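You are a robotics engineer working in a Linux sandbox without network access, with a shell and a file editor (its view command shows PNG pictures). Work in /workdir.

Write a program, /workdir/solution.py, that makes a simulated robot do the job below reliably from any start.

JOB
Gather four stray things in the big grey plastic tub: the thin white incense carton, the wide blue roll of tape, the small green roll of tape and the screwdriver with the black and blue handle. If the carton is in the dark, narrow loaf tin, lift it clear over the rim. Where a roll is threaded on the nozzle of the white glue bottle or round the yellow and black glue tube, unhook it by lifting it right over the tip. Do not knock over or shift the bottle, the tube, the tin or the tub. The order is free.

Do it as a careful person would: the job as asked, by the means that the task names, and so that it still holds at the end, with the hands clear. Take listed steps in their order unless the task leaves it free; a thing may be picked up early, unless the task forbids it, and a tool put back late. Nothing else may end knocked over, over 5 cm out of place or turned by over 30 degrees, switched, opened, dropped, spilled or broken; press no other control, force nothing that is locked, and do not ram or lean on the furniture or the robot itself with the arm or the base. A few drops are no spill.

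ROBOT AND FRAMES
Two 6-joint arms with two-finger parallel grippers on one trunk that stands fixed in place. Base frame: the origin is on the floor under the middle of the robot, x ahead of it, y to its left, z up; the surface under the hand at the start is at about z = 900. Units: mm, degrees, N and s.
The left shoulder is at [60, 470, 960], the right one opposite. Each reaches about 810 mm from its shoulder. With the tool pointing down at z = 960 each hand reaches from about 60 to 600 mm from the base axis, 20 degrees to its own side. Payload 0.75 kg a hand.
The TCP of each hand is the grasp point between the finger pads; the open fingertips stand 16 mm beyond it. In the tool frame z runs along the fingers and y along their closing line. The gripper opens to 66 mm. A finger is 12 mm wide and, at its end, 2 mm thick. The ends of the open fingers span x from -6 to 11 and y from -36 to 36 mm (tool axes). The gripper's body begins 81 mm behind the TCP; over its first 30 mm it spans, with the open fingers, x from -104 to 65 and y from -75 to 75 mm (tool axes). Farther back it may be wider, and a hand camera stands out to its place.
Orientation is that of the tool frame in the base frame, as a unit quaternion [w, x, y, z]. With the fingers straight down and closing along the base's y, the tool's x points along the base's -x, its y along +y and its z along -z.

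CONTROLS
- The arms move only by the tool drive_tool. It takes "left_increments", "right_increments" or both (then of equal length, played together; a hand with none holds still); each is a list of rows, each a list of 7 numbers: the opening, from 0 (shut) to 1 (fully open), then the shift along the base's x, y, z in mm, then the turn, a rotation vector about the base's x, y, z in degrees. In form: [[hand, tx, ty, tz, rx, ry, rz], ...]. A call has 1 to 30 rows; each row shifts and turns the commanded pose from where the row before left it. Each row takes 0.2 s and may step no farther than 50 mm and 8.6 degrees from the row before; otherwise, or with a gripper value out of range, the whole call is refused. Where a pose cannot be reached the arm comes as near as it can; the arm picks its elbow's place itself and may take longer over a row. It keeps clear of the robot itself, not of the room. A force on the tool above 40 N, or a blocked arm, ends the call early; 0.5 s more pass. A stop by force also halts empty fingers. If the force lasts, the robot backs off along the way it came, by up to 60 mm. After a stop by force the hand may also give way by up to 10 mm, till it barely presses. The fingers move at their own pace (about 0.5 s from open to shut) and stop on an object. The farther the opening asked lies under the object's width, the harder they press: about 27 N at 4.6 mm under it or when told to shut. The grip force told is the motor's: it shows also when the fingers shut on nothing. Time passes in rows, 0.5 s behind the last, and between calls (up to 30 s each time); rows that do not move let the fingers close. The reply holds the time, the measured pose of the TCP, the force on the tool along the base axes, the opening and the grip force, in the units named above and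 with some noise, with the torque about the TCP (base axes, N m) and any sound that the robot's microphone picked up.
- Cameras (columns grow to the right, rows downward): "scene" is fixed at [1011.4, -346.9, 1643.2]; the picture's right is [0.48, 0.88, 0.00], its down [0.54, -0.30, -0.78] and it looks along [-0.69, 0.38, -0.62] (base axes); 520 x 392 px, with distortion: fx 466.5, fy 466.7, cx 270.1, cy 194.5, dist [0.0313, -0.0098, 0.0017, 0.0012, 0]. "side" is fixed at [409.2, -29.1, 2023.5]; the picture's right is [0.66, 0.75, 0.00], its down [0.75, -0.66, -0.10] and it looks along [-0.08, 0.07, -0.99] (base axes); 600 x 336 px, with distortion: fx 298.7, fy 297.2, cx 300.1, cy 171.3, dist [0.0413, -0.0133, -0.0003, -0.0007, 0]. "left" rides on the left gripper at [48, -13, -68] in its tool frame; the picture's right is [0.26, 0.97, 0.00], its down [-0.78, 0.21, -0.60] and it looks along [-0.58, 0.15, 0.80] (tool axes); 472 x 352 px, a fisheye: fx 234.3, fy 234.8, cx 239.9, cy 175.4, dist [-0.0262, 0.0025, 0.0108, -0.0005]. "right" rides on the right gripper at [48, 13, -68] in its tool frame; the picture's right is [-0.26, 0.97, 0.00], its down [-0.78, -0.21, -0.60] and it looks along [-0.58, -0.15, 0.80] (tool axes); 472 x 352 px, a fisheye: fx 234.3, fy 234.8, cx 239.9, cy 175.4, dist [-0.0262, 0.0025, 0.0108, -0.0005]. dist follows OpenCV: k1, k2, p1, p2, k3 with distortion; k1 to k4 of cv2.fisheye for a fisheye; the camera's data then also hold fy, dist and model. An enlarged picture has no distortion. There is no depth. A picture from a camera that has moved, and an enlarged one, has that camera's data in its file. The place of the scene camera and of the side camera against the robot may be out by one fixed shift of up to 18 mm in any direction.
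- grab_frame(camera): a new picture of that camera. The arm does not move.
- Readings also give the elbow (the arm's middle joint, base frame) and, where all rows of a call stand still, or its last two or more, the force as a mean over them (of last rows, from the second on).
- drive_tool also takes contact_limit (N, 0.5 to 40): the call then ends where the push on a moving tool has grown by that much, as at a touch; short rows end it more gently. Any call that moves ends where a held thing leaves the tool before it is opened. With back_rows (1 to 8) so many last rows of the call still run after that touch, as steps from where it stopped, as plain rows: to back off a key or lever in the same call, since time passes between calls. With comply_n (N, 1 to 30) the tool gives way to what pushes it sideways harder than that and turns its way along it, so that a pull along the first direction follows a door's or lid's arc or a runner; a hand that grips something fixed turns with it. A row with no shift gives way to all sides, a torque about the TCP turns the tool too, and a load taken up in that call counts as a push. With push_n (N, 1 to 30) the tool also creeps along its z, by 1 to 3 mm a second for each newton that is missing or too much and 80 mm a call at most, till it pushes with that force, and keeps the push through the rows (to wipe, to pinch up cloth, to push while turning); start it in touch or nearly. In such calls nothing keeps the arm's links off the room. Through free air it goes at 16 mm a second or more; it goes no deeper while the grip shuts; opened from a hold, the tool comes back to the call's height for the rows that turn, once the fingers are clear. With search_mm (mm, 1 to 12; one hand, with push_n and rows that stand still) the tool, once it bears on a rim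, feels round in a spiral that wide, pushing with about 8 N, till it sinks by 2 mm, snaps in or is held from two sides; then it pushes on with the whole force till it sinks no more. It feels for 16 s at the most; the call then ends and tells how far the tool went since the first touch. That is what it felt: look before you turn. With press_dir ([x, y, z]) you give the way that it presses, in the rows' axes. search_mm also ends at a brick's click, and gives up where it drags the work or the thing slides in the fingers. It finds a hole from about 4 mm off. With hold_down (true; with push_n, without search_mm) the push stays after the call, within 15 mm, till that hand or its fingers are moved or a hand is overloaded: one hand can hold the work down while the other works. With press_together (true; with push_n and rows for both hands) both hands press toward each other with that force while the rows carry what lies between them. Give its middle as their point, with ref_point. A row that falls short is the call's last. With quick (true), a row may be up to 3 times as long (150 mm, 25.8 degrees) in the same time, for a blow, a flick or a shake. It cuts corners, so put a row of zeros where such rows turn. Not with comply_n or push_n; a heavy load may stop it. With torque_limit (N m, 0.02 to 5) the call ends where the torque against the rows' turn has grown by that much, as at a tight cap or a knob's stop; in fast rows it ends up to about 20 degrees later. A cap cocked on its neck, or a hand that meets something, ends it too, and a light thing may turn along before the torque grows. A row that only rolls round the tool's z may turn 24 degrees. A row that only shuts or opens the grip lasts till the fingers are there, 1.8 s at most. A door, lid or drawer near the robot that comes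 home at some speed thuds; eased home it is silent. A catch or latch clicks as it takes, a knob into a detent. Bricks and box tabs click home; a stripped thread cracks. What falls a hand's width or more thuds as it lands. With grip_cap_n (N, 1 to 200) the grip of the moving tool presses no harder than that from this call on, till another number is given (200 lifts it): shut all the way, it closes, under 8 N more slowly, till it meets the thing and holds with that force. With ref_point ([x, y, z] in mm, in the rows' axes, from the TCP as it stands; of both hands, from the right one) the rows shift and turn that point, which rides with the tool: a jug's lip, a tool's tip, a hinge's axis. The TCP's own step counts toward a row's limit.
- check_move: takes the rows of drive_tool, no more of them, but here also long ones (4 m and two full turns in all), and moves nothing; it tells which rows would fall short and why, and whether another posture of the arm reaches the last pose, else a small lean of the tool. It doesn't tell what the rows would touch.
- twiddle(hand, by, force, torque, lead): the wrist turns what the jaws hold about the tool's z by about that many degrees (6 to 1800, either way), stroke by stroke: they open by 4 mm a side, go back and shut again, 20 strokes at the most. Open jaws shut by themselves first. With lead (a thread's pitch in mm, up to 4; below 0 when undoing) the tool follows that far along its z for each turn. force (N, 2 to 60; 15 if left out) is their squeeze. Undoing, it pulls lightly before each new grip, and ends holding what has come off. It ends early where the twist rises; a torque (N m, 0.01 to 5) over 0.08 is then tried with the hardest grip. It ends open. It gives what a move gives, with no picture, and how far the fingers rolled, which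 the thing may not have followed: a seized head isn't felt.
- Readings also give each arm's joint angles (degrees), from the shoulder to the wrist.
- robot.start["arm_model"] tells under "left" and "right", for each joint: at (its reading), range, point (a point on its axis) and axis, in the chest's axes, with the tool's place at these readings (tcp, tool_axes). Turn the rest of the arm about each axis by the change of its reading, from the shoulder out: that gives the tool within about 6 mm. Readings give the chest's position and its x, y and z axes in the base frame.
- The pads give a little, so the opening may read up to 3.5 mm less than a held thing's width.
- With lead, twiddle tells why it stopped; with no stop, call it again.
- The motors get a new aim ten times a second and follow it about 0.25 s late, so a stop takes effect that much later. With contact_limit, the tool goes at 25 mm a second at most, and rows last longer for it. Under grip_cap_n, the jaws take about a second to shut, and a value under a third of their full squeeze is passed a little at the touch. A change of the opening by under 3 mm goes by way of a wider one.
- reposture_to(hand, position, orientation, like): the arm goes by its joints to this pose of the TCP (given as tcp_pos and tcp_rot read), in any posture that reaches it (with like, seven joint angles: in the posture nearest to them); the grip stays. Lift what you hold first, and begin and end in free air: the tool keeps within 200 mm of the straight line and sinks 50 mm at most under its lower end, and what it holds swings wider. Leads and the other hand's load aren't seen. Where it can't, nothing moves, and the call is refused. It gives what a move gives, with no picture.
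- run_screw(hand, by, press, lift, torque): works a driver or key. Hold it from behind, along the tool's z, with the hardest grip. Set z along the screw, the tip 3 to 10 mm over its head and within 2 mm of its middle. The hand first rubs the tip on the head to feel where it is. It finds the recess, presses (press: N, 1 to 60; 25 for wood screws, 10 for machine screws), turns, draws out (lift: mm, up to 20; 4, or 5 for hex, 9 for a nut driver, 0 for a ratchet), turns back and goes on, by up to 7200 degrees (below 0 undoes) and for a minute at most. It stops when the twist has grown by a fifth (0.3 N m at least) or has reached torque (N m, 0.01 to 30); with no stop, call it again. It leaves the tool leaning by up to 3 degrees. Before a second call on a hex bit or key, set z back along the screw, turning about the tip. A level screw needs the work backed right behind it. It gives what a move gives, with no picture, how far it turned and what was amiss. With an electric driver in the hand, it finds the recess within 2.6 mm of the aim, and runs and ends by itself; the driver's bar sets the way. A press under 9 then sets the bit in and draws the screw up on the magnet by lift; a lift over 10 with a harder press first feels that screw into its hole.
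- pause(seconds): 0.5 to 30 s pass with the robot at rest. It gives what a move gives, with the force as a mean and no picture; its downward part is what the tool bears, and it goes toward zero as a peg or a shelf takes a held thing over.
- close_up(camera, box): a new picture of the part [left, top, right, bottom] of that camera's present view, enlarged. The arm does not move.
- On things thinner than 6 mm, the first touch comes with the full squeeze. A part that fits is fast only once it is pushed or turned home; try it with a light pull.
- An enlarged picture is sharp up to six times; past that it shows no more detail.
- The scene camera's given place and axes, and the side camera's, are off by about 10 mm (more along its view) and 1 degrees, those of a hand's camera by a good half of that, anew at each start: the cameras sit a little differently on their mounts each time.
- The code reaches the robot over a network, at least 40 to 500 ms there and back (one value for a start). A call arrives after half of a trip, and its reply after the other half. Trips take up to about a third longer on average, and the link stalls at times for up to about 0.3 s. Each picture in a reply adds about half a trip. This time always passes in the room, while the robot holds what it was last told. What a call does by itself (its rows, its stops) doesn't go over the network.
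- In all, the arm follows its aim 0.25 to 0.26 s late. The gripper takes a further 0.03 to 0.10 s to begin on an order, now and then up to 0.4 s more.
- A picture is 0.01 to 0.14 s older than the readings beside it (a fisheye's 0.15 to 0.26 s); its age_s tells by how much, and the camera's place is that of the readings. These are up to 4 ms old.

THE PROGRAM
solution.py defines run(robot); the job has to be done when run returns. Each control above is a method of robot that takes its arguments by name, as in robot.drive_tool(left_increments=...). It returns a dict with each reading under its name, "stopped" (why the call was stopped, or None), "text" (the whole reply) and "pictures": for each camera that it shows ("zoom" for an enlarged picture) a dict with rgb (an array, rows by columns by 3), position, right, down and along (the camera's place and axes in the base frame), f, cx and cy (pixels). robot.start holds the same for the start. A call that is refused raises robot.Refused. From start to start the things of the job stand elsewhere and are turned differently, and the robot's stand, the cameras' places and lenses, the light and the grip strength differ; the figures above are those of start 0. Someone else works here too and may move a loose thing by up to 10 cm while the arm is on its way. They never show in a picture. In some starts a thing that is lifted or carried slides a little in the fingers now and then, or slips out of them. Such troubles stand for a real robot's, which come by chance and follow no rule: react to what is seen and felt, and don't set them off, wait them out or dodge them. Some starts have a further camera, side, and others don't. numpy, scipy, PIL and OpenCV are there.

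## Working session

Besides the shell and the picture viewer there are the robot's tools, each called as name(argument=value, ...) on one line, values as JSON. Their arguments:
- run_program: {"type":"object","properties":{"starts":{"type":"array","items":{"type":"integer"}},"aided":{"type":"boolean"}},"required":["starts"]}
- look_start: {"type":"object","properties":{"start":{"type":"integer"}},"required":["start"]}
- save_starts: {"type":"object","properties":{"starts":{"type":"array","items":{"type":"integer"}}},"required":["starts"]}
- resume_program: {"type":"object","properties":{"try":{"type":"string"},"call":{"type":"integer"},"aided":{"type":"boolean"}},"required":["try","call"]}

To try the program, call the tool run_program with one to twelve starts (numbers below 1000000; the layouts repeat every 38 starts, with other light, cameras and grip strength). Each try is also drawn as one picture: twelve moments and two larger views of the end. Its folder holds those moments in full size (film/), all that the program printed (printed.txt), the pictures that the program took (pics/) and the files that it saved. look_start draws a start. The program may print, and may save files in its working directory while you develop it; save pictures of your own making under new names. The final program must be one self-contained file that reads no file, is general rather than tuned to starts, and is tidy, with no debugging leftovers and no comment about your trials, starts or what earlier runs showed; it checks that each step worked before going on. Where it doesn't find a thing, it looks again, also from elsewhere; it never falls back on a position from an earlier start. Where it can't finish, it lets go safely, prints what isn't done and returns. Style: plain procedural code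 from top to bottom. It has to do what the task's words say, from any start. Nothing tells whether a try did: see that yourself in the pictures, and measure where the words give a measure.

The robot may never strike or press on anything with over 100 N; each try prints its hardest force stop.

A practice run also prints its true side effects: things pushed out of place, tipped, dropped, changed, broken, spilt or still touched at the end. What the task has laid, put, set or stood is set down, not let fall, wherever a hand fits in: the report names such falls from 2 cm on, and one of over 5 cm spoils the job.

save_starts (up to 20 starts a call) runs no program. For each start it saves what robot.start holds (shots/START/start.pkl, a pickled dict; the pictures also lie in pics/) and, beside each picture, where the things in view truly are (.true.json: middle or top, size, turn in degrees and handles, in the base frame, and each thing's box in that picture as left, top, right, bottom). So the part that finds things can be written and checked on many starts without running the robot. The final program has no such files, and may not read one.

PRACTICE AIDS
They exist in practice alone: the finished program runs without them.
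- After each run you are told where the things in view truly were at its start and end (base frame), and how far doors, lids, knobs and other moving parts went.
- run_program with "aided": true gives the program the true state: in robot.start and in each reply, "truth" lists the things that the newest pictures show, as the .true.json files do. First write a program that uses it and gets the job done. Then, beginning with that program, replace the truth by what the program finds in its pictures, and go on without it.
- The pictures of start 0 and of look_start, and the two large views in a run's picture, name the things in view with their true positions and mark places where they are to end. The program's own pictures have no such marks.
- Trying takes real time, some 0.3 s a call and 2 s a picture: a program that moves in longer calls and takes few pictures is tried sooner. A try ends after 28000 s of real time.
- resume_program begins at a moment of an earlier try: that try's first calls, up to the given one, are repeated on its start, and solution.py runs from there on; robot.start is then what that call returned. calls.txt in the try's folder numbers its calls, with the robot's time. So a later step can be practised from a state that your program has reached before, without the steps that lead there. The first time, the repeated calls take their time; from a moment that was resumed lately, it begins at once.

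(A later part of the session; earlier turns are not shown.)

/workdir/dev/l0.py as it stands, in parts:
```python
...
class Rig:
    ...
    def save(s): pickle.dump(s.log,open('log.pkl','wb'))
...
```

run_program(starts=[163,164,138,139,140,141,142,143,144,145,146,147], aided=false)

```text
start 163: the program ran to its end; ended at 439 s after 211 calls; force stops 0; side effects: none; picture: runs/038_start163/film.png
truly, at the start (base frame, mm): incense box middle [461.0, 147.0, 911.0], turned 80.0 degrees; scrap tub middle [480.0, -100.0, 945.0], turned -90.0 degrees; insulating tape middle [555.0, -371.0, 1030.0], turned -94.0 degrees; masking tape middle [440.0, -357.0, 912.0], turned -90.0 degrees; bit screwdriver middle [672.0, 353.0, 914.0], turned 108.0 degrees; contact glue tube middle [430.0, -340.0, 975.0], turned -90.0 degrees; glue bottle middle [555.0, -371.0, 987.0], turned -94.0 degrees; loaf tin middle [445.0, 150.0, 935.0], turned 170.0 degrees
truly, at the end (base frame, mm): incense box middle [435.0, -115.0, 911.0], turned -6.0 degrees; scrap tub middle [481.0, -100.0, 945.0], turned -90.0 degrees; insulating tape middle [488.0, -198.0, 913.0], turned 157.0 degrees; masking tape middle [534.0, -32.0, 916.0], turned -119.0 degrees; bit screwdriver middle [521.0, -158.0, 919.0], turned 54.0 degrees; contact glue tube middle [430.0, -340.0, 975.0], turned -90.0 degrees; glue bottle middle [555.0, -371.0, 987.0], turned -95.0 degrees; loaf tin middle [445.0, 150.0, 935.0], turned 170.0 degrees
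truly, parts that move: direction switch slides from -4 (shut) to 4 (open) mm: -0 at the start, -0 to -0 on the way, -0 at the end; driver trigger slides from 0 (shut) to 8 (open) mm: -0 at the start, -0 to -0 on the way, -0 at the end; meter dial turns from 0 (shut) to 165 (open) degrees: 0 at the start, 0 to 0 on the way, 0 at the end; top tool drawer slides from 0 (shut) to 420 (open) mm: 0 at the start, 0 to 0 on the way, 0 at the end
blue roll: set down in the tub
screwdriver: set down in the tub
carton: set down in the tub
green roll: set down in the tub
All four things are in the tub.

start 164: the program ran to its end; ended at 475 s after 263 calls; force stops 0; side effects: none; picture: runs/038_start164/film.png
truly, at the start (base frame, mm): incense box middle [449.0, 145.0, 911.0], turned -90.0 degrees; scrap tub middle [480.0, -100.0, 945.0], turned -90.0 degrees; insulating tape middle [567.0, -407.0, 1030.0], turned -102.0 degrees; masking tape middle [440.0, -357.0, 912.0], turned -90.0 degrees; bit screwdriver middle [672.0, 353.0, 914.0], turned 108.0 degrees; contact glue tube middle [430.0, -340.0, 975.0], turned -90.0 degrees; glue bottle middle [567.0, -407.0, 987.0], turned -103.0 degrees; loaf tin middle [465.0, 145.0, 935.0], turned 0.0 degrees
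truly, at the end (base frame, mm): incense box middle [524.0, -85.0, 911.0], turned -150.0 degrees; scrap tub middle [480.0, -100.0, 945.0], turned -90.0 degrees; insulating tape middle [410.0, -37.0, 913.0], turned 31.0 degrees; masking tape middle [437.0, -181.0, 916.0], turned 65.0 degrees; bit screwdriver middle [491.0, -124.0, 918.0], turned 30.0 degrees; contact glue tube middle [430.0, -340.0, 975.0], turned -90.0 degrees; glue bottle middle [567.0, -407.0, 987.0], turned -103.0 degrees; loaf tin middle [465.0, 145.0, 935.0], turned 0.0 degrees
truly, parts that move: direction switch slides from -4 (shut) to 4 (open) mm: -0 at the start, -0 to -0 on the way, -0 at the end; driver trigger slides from 0 (shut) to 8 (open) mm: -0 at the start, -0 to -0 on the way, -0 at the end; meter dial turns from 0 (shut) to 165 (open) degrees: 0 at the start, 0 to 0 on the way, 0 at the end; top tool drawer slides from 0 (shut) to 420 (open) mm: 0 at the start, 0 to 0 on the way, 0 at the end; second tool drawer slides from 0 (shut) to 420 (open) mm: 0 at the start, 0 to 0 on the way, 0 at the end
blue roll: set down in the tub
screwdriver: set down in the tub
carton: set down in the tub
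green roll: set down in the tub
All four things are in the tub.

start 138: the program ran to its end; ended at 564 s after 342 calls; force stops 0; side effects: none; picture: runs/038_start138/film.png
truly, at the start (base frame, mm): incense box middle [399.0, 195.0, 911.0], turned -90.0 degrees; scrap tub middle [430.0, -50.0, 945.0], turned -90.0 degrees; insulating tape middle [504.0, -364.0, 1030.0], turned 22.0 degrees; masking tape middle [390.0, -307.0, 912.0], turned -90.0 degrees; bit screwdriver middle [622.0, 403.0, 914.0], turned 108.0 degrees; contact glue tube middle [380.0, -290.0, 975.0], turned -90.0 degrees; glue bottle middle [504.0, -364.0, 987.0], turned 22.0 degrees; loaf tin middle [415.0, 195.0, 935.0], turned 0.0 degrees
truly, at the end (base frame, mm): incense box middle [383.0, -15.0, 911.0], turned 151.0 degrees; scrap tub middle [430.0, -50.0, 945.0], turned -90.0 degrees; insulating tape middle [501.0, 39.0, 913.0], turned 57.0 degrees; masking tape middle [434.0, -114.0, 916.0], turned -148.0 degrees; bit screwdriver middle [493.0, -50.0, 919.0], turned 30.0 degrees; contact glue tube middle [380.0, -290.0, 975.0], turned -90.0 degrees; glue bottle middle [504.0, -364.0, 987.0], turned 22.0 degrees; loaf tin middle [415.0, 195.0, 935.0], turned 0.0 degrees; support batten middle [605.0, -630.0, 922.0], turned -90.0 degrees
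truly, parts that move: direction switch slides from -4 (shut) to 4 (open) mm: -0 at the start, -0 to -0 on the way, -0 at the end; driver trigger slides from 0 (shut) to 8 (open) mm: -0 at the start, -0 to -0 on the way, -0 at the end; driver chuck turns from 0 (shut) to 360 (open) degrees: -0 at the start, -0 to -0 on the way, -0 at the end; meter dial turns from 0 (shut) to 165 (open) degrees: 0 at the start, 0 to 0 on the way, 0 at the end; top tool drawer slides from 0 (shut) to 420 (open) mm: 0 at the start, 0 to 0 on the way, 0 at the end; second tool drawer slides from 0 (shut) to 420 (open) mm: 0 at the start, 0 to 0 on the way, 0 at the end
blue roll: it is not where it was
blue roll: it slipped out of the fingers
blue roll: set down in the tub
screwdriver: set down in the tub
carton: set down in the tub
green roll: set down in the tub
All four things are in the tub.

start 139: the program ran to its end; ended at 507 s after 261 calls; force stops 0; side effects: none; picture: runs/038_start139/film.png
truly, at the start (base frame, mm): incense box middle [429.0, 196.0, 911.0], turned -84.0 degrees; scrap tub middle [480.0, -50.0, 945.0], turned -90.0 degrees; insulating tape middle [550.0, -270.0, 1030.0], turned 99.0 degrees; masking tape middle [440.0, -307.0, 912.0], turned -90.0 degrees; bit screwdriver middle [672.0, 403.0, 914.0], turned 108.0 degrees; contact glue tube middle [430.0, -290.0, 975.0], turned -90.0 degrees; glue bottle middle [550.0, -270.0, 987.0], turned 99.0 degrees; loaf tin middle [445.0, 198.0, 935.0], turned 6.0 degrees; flat bit middle [647.0, -403.0, 903.0], turned -50.0 degrees
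truly, at the end (base frame, mm): incense box middle [482.0, -18.0, 911.0], turned -137.0 degrees; scrap tub middle [480.0, -50.0, 945.0], turned -90.0 degrees; insulating tape middle [517.0, 41.0, 913.0], turned 117.0 degrees; masking tape middle [474.0, -124.0, 916.0], turned 97.0 degrees; bit screwdriver middle [400.0, -69.0, 919.0], turned -17.0 degrees; contact glue tube middle [430.0, -290.0, 975.0], turned -90.0 degrees; glue bottle middle [550.0, -270.0, 987.0], turned 99.0 degrees; loaf tin middle [445.0, 198.0, 935.0], turned 6.0 degrees; flat bit middle [647.0, -403.0, 903.0], turned -50.0 degrees
truly, parts that move: driver trigger slides from 0 (shut) to 8 (open) mm: -0 at the start, -0 to -0 on the way, -0 at the end; direction switch slides from -4 (shut) to 4 (open) mm: -0 at the start, -0 to -0 on the way, -0 at the end; meter dial turns from 0 (shut) to 165 (open) degrees: 0 at the start, 0 to 0 on the way, 0 at the end; top tool drawer slides from 0 (shut) to 420 (open) mm: 0 at the start, 0 to 0 on the way, 0 at the end; driver chuck turns from 0 (shut) to 360 (open) degrees: -0 at the start, -0 to -0 on the way, -0 at the end; second tool drawer slides from 0 (shut) to 420 (open) mm: 0 at the start, 0 to 0 on the way, 0 at the end
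blue roll: set down in the tub
screwdriver: set down in the tub
carton: set down in the tub
green roll: set down in the tub
All four things are in the tub.

start 140: the program ran to its end; ended at 480 s after 262 calls; force stops 1, the hardest at 40 N; side effects: none; picture: runs/038_start140/film.png
truly, at the start (base frame, mm): incense box middle [399.0, 145.0, 911.0], turned -90.0 degrees; scrap tub middle [430.0, -100.0, 945.0], turned -90.0 degrees; insulating tape middle [513.0, -387.0, 1030.0], turned 110.0 degrees; masking tape middle [390.0, -357.0, 912.0], turned -90.0 degrees; bit screwdriver middle [622.0, 353.0, 914.0], turned 108.0 degrees; contact glue tube middle [380.0, -340.0, 975.0], turned -90.0 degrees; glue bottle middle [513.0, -387.0, 987.0], turned 110.0 degrees; loaf tin middle [415.0, 145.0, 935.0], turned 0.0 degrees; 13 amp fuse middle [577.0, -212.0, 903.0], turned -10.0 degrees
truly, at the end (base frame, mm): incense box middle [471.0, -85.0, 911.0], turned -137.0 degrees; scrap tub middle [430.0, -100.0, 945.0], turned -90.0 degrees; insulating tape middle [493.0, -9.0, 913.0], turned 143.0 degrees; masking tape middle [436.0, -170.0, 916.0], turned 112.0 degrees; bit screwdriver middle [363.0, -131.0, 919.0], turned -17.0 degrees; contact glue tube middle [380.0, -340.0, 975.0], turned -90.0 degrees; glue bottle middle [513.0, -387.0, 987.0], turned 110.0 degrees; loaf tin middle [415.0, 145.0, 935.0], turned 0.0 degrees; support batten middle [605.0, -680.0, 922.0], turned -90.0 degrees
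truly, parts that move: driver trigger slides from 0 (shut) to 8 (open) mm: -0 at the start, -0 to -0 on the way, -0 at the end; driver chuck turns from 0 (shut) to 360 (open) degrees: -0 at the start, -0 to -0 on the way, -0 at the end; direction switch slides from -4 (shut) to 4 (open) mm: -0 at the start, -0 to -0 on the way, -0 at the end; meter dial turns from 0 (shut) to 165 (open) degrees: 0 at the start, 0 to 0 on the way, 0 at the end; top tool drawer slides from 0 (shut) to 420 (open) mm: 0 at the start, 0 to 0 on the way, 0 at the end; second tool drawer slides from 0 (shut) to 420 (open) mm: 0 at the start, 0 to 0 on the way, 0 at the end; battery release button turns from 0 (shut) to 14 (open) degrees: -0 at the start, -0 to -0 on the way, -0 at the end
blue roll: set down in the tub
screwdriver: set down in the tub
carton: set down in the tub
green roll: set down in the tub
All four things are in the tub.

start 141: the program ran to its end; ended at 393 s after 215 calls; force stops 0; side effects: none; picture: runs/038_start141/film.png
truly, at the start (base frame, mm): incense box middle [449.0, 195.0, 911.0], turned -90.0 degrees; scrap tub middle [480.0, -50.0, 945.0], turned -90.0 degrees; insulating tape middle [536.0, -270.0, 1030.0], turned -88.0 degrees; masking tape middle [440.0, -307.0, 912.0], turned -90.0 degrees; bit screwdriver middle [672.0, 403.0, 914.0], turned 108.0 degrees; contact glue tube middle [430.0, -290.0, 975.0], turned -90.0 degrees; glue bottle middle [536.0, -270.0, 987.0], turned -88.0 degrees; loaf tin middle [465.0, 195.0, 935.0], turned 0.0 degrees
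truly, at the end (base frame, mm): incense box middle [502.0, -14.0, 911.0], turned -113.0 degrees; scrap tub middle [480.0, -50.0, 945.0], turned -90.0 degrees; insulating tape middle [552.0, 28.0, 913.0], turned -75.0 degrees; masking tape middle [523.0, -124.0, 916.0], turned 146.0 degrees; bit screwdriver middle [440.0, -96.0, 918.0], turned -7.0 degrees; contact glue tube middle [430.0, -290.0, 975.0], turned -90.0 degrees; glue bottle middle [536.0, -270.0, 987.0], turned -88.0 degrees; loaf tin middle [465.0, 195.0, 935.0], turned 0.0 degrees
truly, parts that move: driver trigger slides from 0 (shut) to 8 (open) mm: -0 at the start, -0 to -0 on the way, -0 at the end; direction switch slides from -4 (shut) to 4 (open) mm: -0 at the start, -0 to -0 on the way, -0 at the end; meter dial turns from 0 (shut) to 165 (open) degrees: 0 at the start, 0 to 0 on the way, 0 at the end; top tool drawer slides from 0 (shut) to 420 (open) mm: 0 at the start, 0 to 0 on the way, 0 at the end; driver chuck turns from 0 (shut) to 360 (open) degrees: -0 at the start, -0 to -0 on the way, -0 at the end
blue roll: set down in the tub
screwdriver: set down in the tub
carton: set down in the tub
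green roll: set down in the tub
All four things are in the tub.

start 142: the program ran to its end; ended at 392 s after 212 calls; force stops 0; side effects: none; picture: runs/038_start142/film.png
truly, at the start (base frame, mm): incense box middle [399.0, 245.0, 911.0], turned -90.0 degrees; scrap tub middle [401.0, 6.0, 945.0], turned -86.0 degrees; insulating tape middle [508.0, -254.0, 1030.0], turned 141.0 degrees; masking tape middle [390.0, -257.0, 912.0], turned -90.0 degrees; bit screwdriver middle [622.0, 453.0, 914.0], turned 108.0 degrees; contact glue tube middle [380.0, -240.0, 975.0], turned -90.0 degrees; glue bottle middle [508.0, -254.0, 987.0], turned 141.0 degrees; loaf tin middle [415.0, 245.0, 935.0], turned 0.0 degrees; left batten screw middle [605.0, -470.0, 932.0], turned -90.0 degrees; support batten middle [605.0, -580.0, 922.0], turned -90.0 degrees; flat bit middle [597.0, -353.0, 903.0], turned -50.0 degrees
truly, at the end (base frame, mm): incense box middle [427.0, 51.0, 911.0], turned -122.0 degrees; scrap tub middle [401.0, 6.0, 945.0], turned -86.0 degrees; insulating tape middle [462.0, 106.0, 913.0], turned 168.0 degrees; masking tape middle [452.0, -64.0, 916.0], turned 148.0 degrees; bit screwdriver middle [337.0, -26.0, 918.0], turned -16.0 degrees; contact glue tube middle [380.0, -240.0, 975.0], turned -90.0 degrees; glue bottle middle [508.0, -254.0, 987.0], turned 141.0 degrees; loaf tin middle [415.0, 245.0, 935.0], turned 0.0 degrees; left batten screw middle [605.0, -470.0, 932.0], turned -90.0 degrees; support batten middle [605.0, -580.0, 922.0], turned -90.0 degrees; flat bit middle [597.0, -353.0, 903.0], turned -50.0 degrees
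truly, parts that move: direction switch slides from -4 (shut) to 4 (open) mm: -0 at the start, -0 to -0 on the way, -0 at the end; driver trigger slides from 0 (shut) to 8 (open) mm: -0 at the start, -0 to -0 on the way, -0 at the end; driver chuck turns from 0 (shut) to 360 (open) degrees: -0 at the start, -0 to -0 on the way, -0 at the end; meter dial turns from 0 (shut) to 165 (open) degrees: 0 at the start, 0 to 0 on the way, 0 at the end; spare battery release button turns from 0 (shut) to 14 (open) degrees: -0 at the start, -0 to -0 on the way, -0 at the end; second tool drawer slides from 0 (shut) to 420 (open) mm: 0 at the start, 0 to 0 on the way, 0 at the end; battery release button turns from 0 (shut) to 14 (open) degrees: -0 at the start, -0 to -0 on the way, -0 at the end
blue roll: set down in the tub
screwdriver: set down in the tub
carton: set down in the tub
green roll: set down in the tub
All four things are in the tub.

start 143: the program ran to its end; ended at 500 s after 261 calls; force stops 0; side effects: none; picture: runs/038_start143/film.png
truly, at the start (base frame, mm): incense box middle [449.0, 195.0, 911.0], turned -90.0 degrees; scrap tub middle [480.0, -50.0, 945.0], turned -90.0 degrees; insulating tape middle [540.0, -380.0, 1030.0], turned 75.0 degrees; masking tape middle [440.0, -307.0, 912.0], turned -90.0 degrees; bit screwdriver middle [672.0, 403.0, 914.0], turned 108.0 degrees; contact glue tube middle [430.0, -290.0, 975.0], turned -90.0 degrees; glue bottle middle [540.0, -380.0, 987.0], turned 75.0 degrees; loaf tin middle [465.0, 195.0, 935.0], turned 0.0 degrees
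truly, at the end (base frame, mm): incense box middle [490.0, -20.0, 911.0], turned -137.0 degrees; scrap tub middle [480.0, -50.0, 945.0], turned -90.0 degrees; insulating tape middle [533.0, 37.0, 913.0], turned 123.0 degrees; masking tape middle [473.0, -121.0, 916.0], turned 126.0 degrees; bit screwdriver middle [412.0, -75.0, 918.0], turned -18.0 degrees; contact glue tube middle [430.0, -290.0, 975.0], turned -90.0 degrees; glue bottle middle [540.0, -380.0, 987.0], turned 75.0 degrees; loaf tin middle [465.0, 195.0, 935.0], turned 0.0 degrees
truly, parts that move: direction switch slides from -4 (shut) to 4 (open) mm: -0 at the start, -0 to -0 on the way, -0 at the end; driver trigger slides from 0 (shut) to 8 (open) mm: -0 at the start, -0 to -0 on the way, -0 at the end; meter dial turns from 0 (shut) to 165 (open) degrees: 0 at the start, 0 to 0 on the way, 0 at the end; top tool drawer slides from 0 (shut) to 420 (open) mm: 0 at the start, 0 to 0 on the way, 0 at the end
blue roll: set down in the tub
screwdriver: set down in the tub
carton: set down in the tub
green roll: set down in the tub
All four things are in the tub.

start 144: the program ran to its end; ended at 458 s after 273 calls; force stops 0; side effects: none; picture: runs/038_start144/film.png
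truly, at the start (base frame, mm): incense box middle [376.0, 160.0, 911.0], turned 90.0 degrees; scrap tub middle [380.0, -100.0, 945.0], turned -90.0 degrees; insulating tape middle [461.0, -353.0, 1030.0], turned 57.0 degrees; masking tape middle [340.0, -357.0, 912.0], turned -90.0 degrees; bit screwdriver middle [572.0, 353.0, 914.0], turned 108.0 degrees; contact glue tube middle [330.0, -340.0, 975.0], turned -90.0 degrees; glue bottle middle [461.0, -353.0, 987.0], turned 57.0 degrees; loaf tin middle [360.0, 160.0, 935.0], turned -180.0 degrees; 13 amp fuse middle [527.0, -212.0, 903.0], turned -10.0 degrees; small heating element middle [655.0, 515.0, 934.0], turned 80.0 degrees
truly, at the end (base frame, mm): incense box middle [365.0, -61.0, 911.0], turned 30.0 degrees; scrap tub middle [380.0, -100.0, 945.0], turned -90.0 degrees; insulating tape middle [407.0, -3.0, 913.0], turned 128.0 degrees; masking tape middle [336.0, -164.0, 916.0], turned 42.0 degrees; bit screwdriver middle [448.0, -135.0, 919.0], turned 15.0 degrees; contact glue tube middle [330.0, -340.0, 975.0], turned -90.0 degrees; glue bottle middle [461.0, -353.0, 987.0], turned 57.0 degrees; loaf tin middle [360.0, 160.0, 935.0], turned -180.0 degrees; support batten middle [555.0, -680.0, 922.0], turned -90.0 degrees; small heating element middle [655.0, 515.0, 934.0], turned 80.0 degrees; 13 amp fuse middle [527.0, -212.0, 903.0], turned -10.0 degrees
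truly, parts that move: driver trigger slides from 0 (shut) to 8 (open) mm: -0 at the start, -0 to -0 on the way, -0 at the end; driver chuck turns from 0 (shut) to 360 (open) degrees: -0 at the start, -0 to -0 on the way, -0 at the end; direction switch slides from -4 (shut) to 4 (open) mm: -0 at the start, -0 to -0 on the way, -0 at the end; top tool drawer slides from 0 (shut) to 420 (open) mm: 0 at the start, 0 to 0 on the way, 0 at the end; meter dial turns from 0 (shut) to 165 (open) degrees: 0 at the start, 0 to 0 on the way, 0 at the end
blue roll: it is not where it was
blue roll: set down in the tub
screwdriver: set down in the tub
carton: set down in the tub
green roll: set down in the tub
All four things are in the tub.

start 145: the program ran to its end; ended at 378 s after 215 calls; force stops 0; side effects: none; picture: runs/038_start145/film.png
truly, at the start (base frame, mm): incense box middle [399.0, 245.0, 911.0], turned -90.0 degrees; scrap tub middle [430.0, 0.0, 945.0], turned -90.0 degrees; insulating tape middle [509.0, -288.0, 1030.0], turned 107.0 degrees; masking tape middle [390.0, -257.0, 912.0], turned -90.0 degrees; bit screwdriver middle [622.0, 453.0, 914.0], turned 108.0 degrees; contact glue tube middle [380.0, -240.0, 975.0], turned -90.0 degrees; glue bottle middle [509.0, -288.0, 987.0], turned 107.0 degrees; loaf tin middle [415.0, 245.0, 935.0], turned 0.0 degrees; support batten middle [605.0, -580.0, 922.0], turned -90.0 degrees; flat bit middle [597.0, -353.0, 903.0], turned -50.0 degrees
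truly, at the end (base frame, mm): incense box middle [425.0, 26.0, 911.0], turned -90.0 degrees; scrap tub middle [430.0, 0.0, 945.0], turned -90.0 degrees; insulating tape middle [383.0, -38.0, 913.0], turned -128.0 degrees; masking tape middle [476.0, -61.0, 916.0], turned 164.0 degrees; bit screwdriver middle [417.0, 86.0, 919.0], turned -104.0 degrees; contact glue tube middle [380.0, -240.0, 975.0], turned -90.0 degrees; glue bottle middle [509.0, -288.0, 987.0], turned 107.0 degrees; loaf tin middle [415.0, 245.0, 935.0], turned 0.0 degrees; support batten middle [605.0, -580.0, 922.0], turned -90.0 degrees; flat bit middle [597.0, -353.0, 903.0], turned -50.0 degrees
truly, parts that move: direction switch slides from -4 (shut) to 4 (open) mm: -0 at the start, -0 to -0 on the way, -0 at the end; driver trigger slides from 0 (shut) to 8 (open) mm: -0 at the start, -0 to -0 on the way, -0 at the end; driver chuck turns from 0 (shut) to 360 (open) degrees: -0 at the start, -0 to -0 on the way, -0 at the end; meter dial turns from 0 (shut) to 165 (open) degrees: 0 at the start, 0 to 0 on the way, 0 at the end; top tool drawer slides from 0 (shut) to 420 (open) mm: 0 at the start, 0 to 0 on the way, 0 at the end; battery release button turns from 0 (shut) to 14 (open) degrees: -0 at the start, -0 to -0 on the way, -0 at the end
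blue roll: set down in the tub
screwdriver: set down in the tub
carton: set down in the tub
green roll: set down in the tub
All four things are in the tub.

start 146: the program ran to its end; ended at 362 s after 219 calls; force stops 5, the hardest at 40 N; side effects: none; picture: runs/038_start146/film.png
truly, at the start (base frame, mm): incense box middle [410.0, 242.0, 911.0], turned -94.0 degrees; scrap tub middle [430.0, 0.0, 945.0], turned -90.0 degrees; insulating tape middle [497.0, -345.0, 1030.0], turned -29.0 degrees; masking tape middle [390.0, -257.0, 912.0], turned -90.0 degrees; bit screwdriver middle [622.0, 453.0, 914.0], turned 108.0 degrees; contact glue tube middle [380.0, -240.0, 975.0], turned -90.0 degrees; glue bottle middle [497.0, -345.0, 987.0], turned -29.0 degrees; loaf tin middle [426.0, 241.0, 935.0], turned -5.0 degrees; support batten middle [605.0, -580.0, 922.0], turned -90.0 degrees
truly, at the end (base frame, mm): incense box middle [467.0, 43.0, 911.0], turned -137.0 degrees; scrap tub middle [430.0, 0.0, 945.0], turned -90.0 degrees; insulating tape middle [500.0, 97.0, 913.0], turned -7.0 degrees; masking tape middle [447.0, -63.0, 916.0], turned 137.0 degrees; bit screwdriver middle [369.0, 13.0, 919.0], turned -7.0 degrees; contact glue tube middle [380.0, -240.0, 975.0], turned -90.0 degrees; glue bottle middle [497.0, -345.0, 987.0], turned -29.0 degrees; loaf tin middle [426.0, 241.0, 935.0], turned -4.0 degrees; support batten middle [605.0, -580.0, 922.0], turned -90.0 degrees
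truly, parts that move: direction switch slides from -4 (shut) to 4 (open) mm: -0 at the start, -0 to -0 on the way, -0 at the end; driver trigger slides from 0 (shut) to 8 (open) mm: -0 at the start, -0 to -0 on the way, -0 at the end; driver chuck turns from 0 (shut) to 360 (open) degrees: -0 at the start, -0 to -0 on the way, -0 at the end; meter dial turns from 0 (shut) to 165 (open) degrees: 0 at the start, 0 to 0 on the way, 0 at the end; top tool drawer slides from 0 (shut) to 420 (open) mm: 0 at the start, 0 to 0 on the way, 0 at the end
blue roll: set down in the tub
screwdriver: set down in the tub
carton: set down in the tub
green roll: set down in the tub
All four things are in the tub.

start 147: the program ran to its end; ended at 406 s after 218 calls; force stops 0; side effects: none; picture: runs/038_start147/film.png
truly, at the start (base frame, mm): incense box middle [399.0, 195.0, 911.0], turned -90.0 degrees; scrap tub middle [430.0, -50.0, 945.0], turned -90.0 degrees; insulating tape middle [499.0, -314.0, 1030.0], turned 138.0 degrees; masking tape middle [390.0, -307.0, 912.0], turned -90.0 degrees; bit screwdriver middle [622.0, 403.0, 914.0], turned 108.0 degrees; contact glue tube middle [380.0, -290.0, 975.0], turned -90.0 degrees; glue bottle middle [499.0, -314.0, 987.0], turned 138.0 degrees; loaf tin middle [415.0, 195.0, 935.0], turned 0.0 degrees; 13 amp fuse middle [577.0, -162.0, 903.0], turned -10.0 degrees
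truly, at the end (base frame, mm): incense box middle [386.0, -17.0, 911.0], turned 149.0 degrees; scrap tub middle [430.0, -50.0, 945.0], turned -90.0 degrees; insulating tape middle [504.0, 28.0, 913.0], turned 151.0 degrees; masking tape middle [423.0, -111.0, 916.0], turned 114.0 degrees; bit screwdriver middle [486.0, -57.0, 919.0], turned 28.0 degrees; contact glue tube middle [380.0, -290.0, 975.0], turned -90.0 degrees; glue bottle middle [499.0, -314.0, 987.0], turned 138.0 degrees; loaf tin middle [415.0, 195.0, 935.0], turned 0.0 degrees; left batten screw middle [605.0, -520.0, 932.0], turned -90.0 degrees; flat bit middle [597.0, -403.0, 903.0], turned -50.0 degrees; support batten middle [605.0, -630.0, 922.0], turned -90.0 degrees
truly, parts that move: direction switch slides from -4 (shut) to 4 (open) mm: -0 at the start, -0 to -0 on the way, -0 at the end; driver trigger slides from 0 (shut) to 8 (open) mm: -0 at the start, -0 to -0 on the way, -0 at the end; driver chuck turns from 0 (shut) to 360 (open) degrees: -0 at the start, -0 to -0 on the way, -0 at the end; meter dial turns from 0 (shut) to 165 (open) degrees: 0 at the start, 0 to 0 on the way, 0 at the end; top tool drawer slides from 0 (shut) to 420 (open) mm: 0 at the start, 0 to 0 on the way, 0 at the end; battery release button turns from 0 (shut) to 14 (open) degrees: -0 at the start, -0 to -0 on the way, -0 at the end
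blue roll: set down in the tub
screwdriver: set down in the tub
carton: set down in the tub
green roll: set down in the tub
All four things are in the tub.
```

```bash
cd /workdir; python - <<'P'
from PIL import Image, ImageDraw
im=Image.new('RGB',(4*480,3*400))
for i,s in enumerate([163,164,*range(138,148)]):
    p=Image.open(f'runs/038_start{s}/film.png').crop((105,600,585,1000)); ImageDraw.Draw(p).text((5,5),str(s),fill=(255,0,0)); im.paste(p,(i%4*480,i//4*400))
im.save('/tmp/ends.png')
P
for s in 140 146 164 139 143; do echo == $s; awk '$1>50' runs/038_start$s/calls.txt | cut -c1-120| awk '{printf "%s:%s:%s%s ", $1,$2,substr($4,1,1),(NF>4?"["$5" "$6" "$7"]":"")}' | cut -c1-1900; echo; done
```

```text
== 140
51:58.2:d 52:89.1:r 53:93.8:d 54:93.9:g 55:96.2:d 56:96.3:g 57:98.2:d 58:98.4:g 59:100.3:d 60:101.5:d 61:101.7:g 62:108.6:d 63:112.4:d 64:112.6:g 65:119.4:d 66:122.4:d 67:122.5:g 68:124.0:d 69:125.7:d 70:127.3:d 71:128.8:d 72:130.8:d 73:132.8:d 74:134.1:d 75:136.5:d 76:136.6:g 77:138.6:d 78:142.6:d 79:152.6:r 80:156.6:d 81:156.7:g 82:159.1:d 83:159.2:g 84:161.1:d 85:162.2:d 86:163.4:d 87:164.4:d 88:164.6:g 89:166.7:d 90:167.9:d 91:168.1:g 92:174.8:d 93:175.8:d 94:175.9:g 95:182.7:d 96:184.2:d 97:184.3:g 98:185.8:d 99:187.4:d 100:188.9:d 101:190.3:d 102:192.4:d 103:194.4:d 104:196.1:d 105:198.5:d 106:198.6:g 107:200.5:d 108:205.4:d 109:212.5:r 110:216.6:d 111:216.7:g 112:219.2:d 113:219.3:g 114:221.7:d 115:222.7:d 116:223.9:d 117:225.2:d 118:225.3:g 119:227.4:d 120:228.7:d 121:228.8:g 122:235.5:d 123:235.7:g 124:240.0:d 125:240.2:g 126:241.5:d 127:242.9:d 128:244.4:d 129:246.0:d 130:247.6:d 131:249.5:d 132:251.5:d 133:255.5:d 134:262.1:d 135:263.1:d 136:264.0:r 137:267.3:d 138:267.4:g 139:271.1:d 140:271.2:g 141:273.3:d 142:273.4:g 143:276.3:d 144:276.5:g 145:278.8:d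 146:278.9:g 147:281.0:d 148:281.1:g 149:283.6:d 150:283.8:g 151:286.2:d 152:286.4:g 153:290.1:d 154:290.2:g 155:292.5:d 156:292.6:g 157:294.9:d 158:295.1:g 159:297.8:d 160:297.9:g 161:299.8:d 162:299.9:g 163:302.8:d 164:302.9:g 165:305.2:d 166:305.4:g 167:307.7:d 168:307.8:g 169:312.1:d 170:348.7:d 171:350.0:d 172:350.1:g 173:352.0:d 174:353.6:d 175:355.3:d 176:356.9:d 177:358.6:d 178:360.8:d 179:363.2:d 180:365.8:d 181:367.2:d 182:369.8:d 183:370.0:g 184:372.4:d 185:377.4:d 186:381.4:r 187:383.9:d 188:384.0:g 189:386.5:d 190:386.6:g 191:388.8:d 192:389.8:d 193:389.9:g 194:392.1:d 195:393.3:d 196:393.4:g 197:398.6:d 198:398.7:g 199:403.9:d 200:404.0:g 201:405.3:d 202:406.8:d 203:408.2:d 204:409.6:d 205:411.6:d 206:413.7:d 207:414.7:d 208:417.0:d 209:417.1:g 210:419.0:d 211:423.1:d 212:423.9:r 213:424.8:r 2

== 146
51:55.4:d 52:86.2:r 53:91.8:d 54:91.9:g 55:94.1:d 56:94.2:g 57:96.0:d 58:97.0:d 59:97.1:g 60:99.0:d 61:100.1:d 62:100.2:g 63:107.0:d 64:111.8:d 65:111.9:g 66:118.7:d 67:120.9:d 68:121.0:g 69:122.2:d 70:124.0:d 71:125.4:d 72:126.8:d 73:128.8:d 74:131.1:d 75:132.3:d 76:134.7:d 77:134.8:g 78:137.0:d 79:141.4:d 80:153.6:r 81:156.4:d 82:156.4:g 83:159.1:d 84:159.2:g 85:161.7:d 86:162.8:d 87:164.0:d 88:165.0:d 89:165.1:g 90:167.1:d 91:168.8:d 92:168.9:g 93:175.7:d 94:177.1:d 95:177.2:g 96:183.3:d 97:183.3:g 98:184.4:d 99:185.9:d 100:187.2:d 101:188.6:d 102:190.6:d 103:192.6:d 104:193.8:d 105:196.0:d 106:196.1:g 107:197.9:d 108:201.9:d 109:208.0:r 110:210.4:d 111:210.5:g 112:212.9:d 113:213.0:g 114:214.9:d 115:215.8:d 116:215.9:g 117:217.7:d 118:218.9:d 119:219.0:g 120:225.7:d 121:226.5:d 122:226.5:g 123:230.8:d 124:230.9:g 125:232.1:d 126:233.9:d 127:235.3:d 128:236.9:d 129:238.7:d 130:241.2:d 131:243.3:d 132:244.3:d 133:246.7:d 134:246.8:g 135:249.0:d 136:253.0:d 137:256.2:r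 138:258.8:d 139:258.9:g 140:261.3:d 141:261.4:g 142:263.4:d 143:265.0:d 144:266.2:d 145:267.4:d 146:267.4:g 147:269.5:d 148:271.2:d 149:271.3:g 150:276.6:d 151:276.6:g 152:282.5:d 153:282.6:g 154:283.6:d 155:285.0:d 156:286.5:d 157:288.1:d 158:290.1:d 159:292.0:d 160:293.2:d 161:294.4:d 162:296.1:d 163:297.7:d 164:299.4:d 165:299.5:g 166:300.9:d 167:303.1:d 168:308.3:d 169:309.1:r 170:310.0:r 171:314.2:d 172:314.3:g 173:314.4:g 174:318.2:d 175:318.2:g 176:318.4:g 177:320.6:d 178:320.7:g 179:320.8:g 180:323.6:d 181:323.7:g 182:323.8:g 183:326.0:d 184:326.2:g 185:326.3:g 186:329.1:d 187:329.2:g 188:329.3:g 189:331.7:d 190:331.8:g 191:331.9:g 192:334.3:d 193:334.4:g 194:334.5:g 195:338.1:d 196:338.2:g 197:338.3:g 198:340.9:d 199:340.9:g 200:341.1:g 201:343.5:d 202:343.6:g 203:343.7:g 204:346.3:d 205:346.4:g 206:346.5:g 207:348.7:d 208:348.8:g 209:348.9:g 210:351.7:d 211:351.8:g 212:351.9:g 213:354.1:d 214

== 164
51:59.5:d 52:90.4:r 53:96.1:d 54:96.2:g 55:98.8:d 56:98.9:g 57:101.1:d 58:102.1:d 59:103.4:d 60:104.6:d 61:104.8:g 62:106.7:d 63:108.0:d 64:108.1:g 65:115.2:d 66:119.4:d 67:119.5:g 68:126.5:d 69:131.8:d 70:131.9:g 71:133.7:d 72:135.1:d 73:136.6:d 74:138.1:d 75:139.5:d 76:141.6:d 77:143.6:d 78:144.9:d 79:147.5:d 80:147.7:g 81:150.2:d 82:154.3:d 83:164.9:r 84:169.0:d 85:169.1:g 86:171.5:d 87:171.6:g 88:173.8:d 89:174.8:d 90:176.1:d 91:177.1:d 92:177.3:g 93:179.4:d 94:181.2:d 95:181.3:g 96:188.1:d 97:188.2:g 98:194.2:d 99:194.4:g 100:195.7:d 101:197.2:d 102:198.6:d 103:200.1:d 104:202.1:d 105:204.2:d 106:206.4:d 107:208.9:d 108:209.0:g 109:211.2:d 110:216.6:d 111:224.4:r 112:228.5:d 113:228.6:g 114:231.2:d 115:231.3:g 116:233.3:d 117:233.4:g 118:235.4:d 119:236.6:d 120:236.8:g 121:243.6:d 122:244.4:d 123:244.6:g 124:249.5:d 125:249.7:g 126:251.0:d 127:252.7:d 128:254.1:d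 129:255.6:d 130:257.1:d 131:258.5:d 132:260.6:d 133:264.0:d 134:270.7:d 135:272.1:d 136:273.0:r 137:276.3:d 138:276.4:g 139:280.2:d 140:280.3:g 141:282.2:d 142:282.4:g 143:285.3:d 144:285.4:g 145:287.8:d 146:287.9:g 147:290.1:d 148:290.2:g 149:292.7:d 150:292.9:g 151:295.4:d 152:295.6:g 153:299.3:d 154:299.4:g 155:301.7:d 156:301.9:g 157:304.0:d 158:304.1:g 159:306.9:d 160:307.0:g 161:309.0:d 162:309.1:g 163:312.0:d 164:312.2:g 165:314.5:d 166:314.7:g 167:317.0:d 168:317.1:g 169:321.5:d 170:336.7:d 171:338.1:d 172:338.3:g 173:340.0:d 174:341.5:d 175:342.9:d 176:344.4:d 177:345.9:d 178:347.3:d 179:349.4:d 180:351.2:d 181:353.8:d 182:354.0:g 183:356.3:d 184:361.6:d 185:366.2:r 186:368.7:d 187:368.8:g 188:371.2:d 189:371.3:g 190:373.5:d 191:374.7:d 192:376.0:d 193:376.1:g 194:378.3:d 195:380.0:d 196:380.2:g 197:385.6:d 198:385.7:g 199:392.7:d 200:394.3:d 201:394.4:g 202:396.0:d 203:397.4:d 204:398.9:d 205:400.4:d 206:402.4:d 207:404.5:d 208:405.7:d 209:408.2:d 210:408.3:g 211:410.5:d 212:416.2:d 213:417.1:r

== 139
51:63.9:d 52:94.9:r 53:100.6:d 54:100.9:g 55:103.5:d 56:103.8:g 57:106.2:d 58:106.5:g 59:108.7:d 60:110.0:d 61:110.3:g 62:117.4:d 63:121.9:d 64:122.2:g 65:129.2:d 66:133.6:d 67:133.8:g 68:135.3:d 69:137.1:d 70:138.6:d 71:140.1:d 72:141.7:d 73:143.8:d 74:146.0:d 75:148.2:d 76:151.1:d 77:151.3:g 78:153.6:d 79:157.7:d 80:166.6:r 81:170.7:d 82:170.9:g 83:173.6:d 84:173.8:g 85:176.1:d 86:177.5:d 87:178.8:d 88:180.1:d 89:180.3:g 90:182.6:d 91:183.9:d 92:184.2:g 93:191.3:d 94:192.4:d 95:192.6:g 96:199.5:d 97:200.9:d 98:201.1:g 99:202.6:d 100:204.3:d 101:205.8:d 102:207.4:d 103:209.5:d 104:211.7:d 105:213.0:d 106:215.3:d 107:215.6:g 108:217.6:d 109:222.4:d 110:229.4:r 111:233.1:d 112:233.4:g 113:235.8:d 114:236.0:g 115:238.1:d 116:239.2:d 117:240.4:d 118:240.6:g 119:242.7:d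 120:244.0:d 121:244.2:g 122:251.1:d 123:252.3:d 124:252.5:g 125:257.0:d 126:257.2:g 127:258.9:d 128:260.6:d 129:262.3:d 130:263.9:d 131:265.4:d 132:266.9:d 133:269.1:d 134:272.8:d 135:279.6:d 136:280.5:r 137:283.9:d 138:284.1:g 139:287.9:d 140:288.1:g 141:290.2:d 142:290.4:g 143:293.4:d 144:293.7:g 145:296.1:d 146:296.3:g 147:298.6:d 148:298.8:g 149:301.4:d 150:301.7:g 151:304.3:d 152:304.5:g 153:308.4:d 154:308.6:g 155:311.0:d 156:311.3:g 157:313.7:d 158:313.9:g 159:316.8:d 160:317.0:g 161:319.0:d 162:319.2:g 163:322.3:d 164:322.5:g 165:324.9:d 166:325.1:g 167:327.6:d 168:327.8:g 169:332.2:d 170:368.8:d 171:369.0:g 172:370.9:d 173:372.4:d 174:374.0:d 175:375.5:d 176:377.1:d 177:379.2:d 178:381.3:d 179:383.2:d 180:385.9:d 181:386.1:g 182:388.6:d 183:392.9:d 184:396.7:r 185:399.7:d 186:399.9:g 187:402.4:d 188:402.6:g 189:404.9:d 190:406.0:d 191:407.3:d 192:407.5:g 193:409.8:d 194:411.6:d 195:411.9:g 196:417.4:d 197:417.6:g 198:422.2:d 199:422.4:g 200:423.9:d 201:425.4:d 202:426.9:d 203:428.4:d 204:430.6:d 205:432.5:d 206:434.1:d 207:436.6:d 208:436.8:g 209:438.9:d 210:443.2:d 211:444.2:r 212:445.2:r 213:449

== 143
51:63.1:d 52:94.1:r 53:99.8:d 54:100.0:g 55:102.5:d 56:102.7:g 57:104.9:d 58:106.2:d 59:107.3:d 60:108.4:d 61:108.6:g 62:110.8:d 63:112.1:d 64:112.3:g 65:119.4:d 66:123.3:d 67:123.5:g 68:130.4:d 69:133.1:d 70:133.3:g 71:135.2:d 72:136.7:d 73:138.6:d 74:140.1:d 75:142.2:d 76:144.3:d 77:145.6:d 78:148.3:d 79:148.5:g 80:150.7:d 81:154.8:d 82:164.6:r 83:168.5:d 84:168.7:g 85:171.3:d 86:171.5:g 87:173.7:d 88:173.9:g 89:175.9:d 90:177.8:d 91:177.9:g 92:184.8:d 93:185.9:d 94:186.1:g 95:193.0:d 96:194.3:d 97:194.5:g 98:195.9:d 99:197.8:d 100:199.5:d 101:201.2:d 102:203.5:d 103:205.8:d 104:207.1:d 105:209.4:d 106:209.6:g 107:211.8:d 108:216.5:d 109:224.1:r 110:228.0:d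 111:228.2:g 112:230.7:d 113:230.8:g 114:233.1:d 115:234.4:d 116:235.7:d 117:236.8:d 118:237.0:g 119:239.2:d 120:240.5:d 121:240.7:g 122:247.6:d 123:248.5:d 124:248.7:g 125:253.1:d 126:253.3:g 127:255.0:d 128:256.5:d 129:258.2:d 130:259.7:d 131:261.2:d 132:262.7:d 133:264.8:d 134:268.5:d 135:275.2:d 136:276.2:r 137:279.5:d 138:279.7:g 139:283.5:d 140:283.7:g 141:285.9:d 142:286.1:g 143:289.1:d 144:289.3:g 145:291.7:d 146:291.9:g 147:294.1:d 148:294.2:g 149:296.9:d 150:297.1:g 151:299.6:d 152:299.8:g 153:303.6:d 154:303.8:g 155:306.2:d 156:306.4:g 157:308.8:d 158:309.0:g 159:311.9:d 160:312.1:g 161:314.1:d 162:314.3:g 163:317.3:d 164:317.5:g 165:320.0:d 166:320.2:g 167:322.6:d 168:322.8:g 169:327.2:d 170:363.7:d 171:363.9:g 172:365.8:d 173:367.2:d 174:368.8:d 175:370.3:d 176:371.8:d 177:373.9:d 178:376.0:d 179:377.3:d 180:380.0:d 181:380.2:g 182:382.8:d 183:387.1:d 184:391.1:r 185:393.7:d 186:393.9:g 187:396.5:d 188:396.7:g 189:398.9:d 190:400.0:d 191:401.1:d 192:401.3:g 193:403.3:d 194:404.6:d 195:404.8:g 196:410.1:d 197:410.3:g 198:416.4:d 199:416.6:g 200:418.0:d 201:419.7:d 202:421.4:d 203:422.9:d 204:425.0:d 205:427.7:d 206:428.8:d 207:431.3:d 208:431.5:g 209:433.7:d 210:437.8:d 211:438.8:r 212:439.7:r 213:443.
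```

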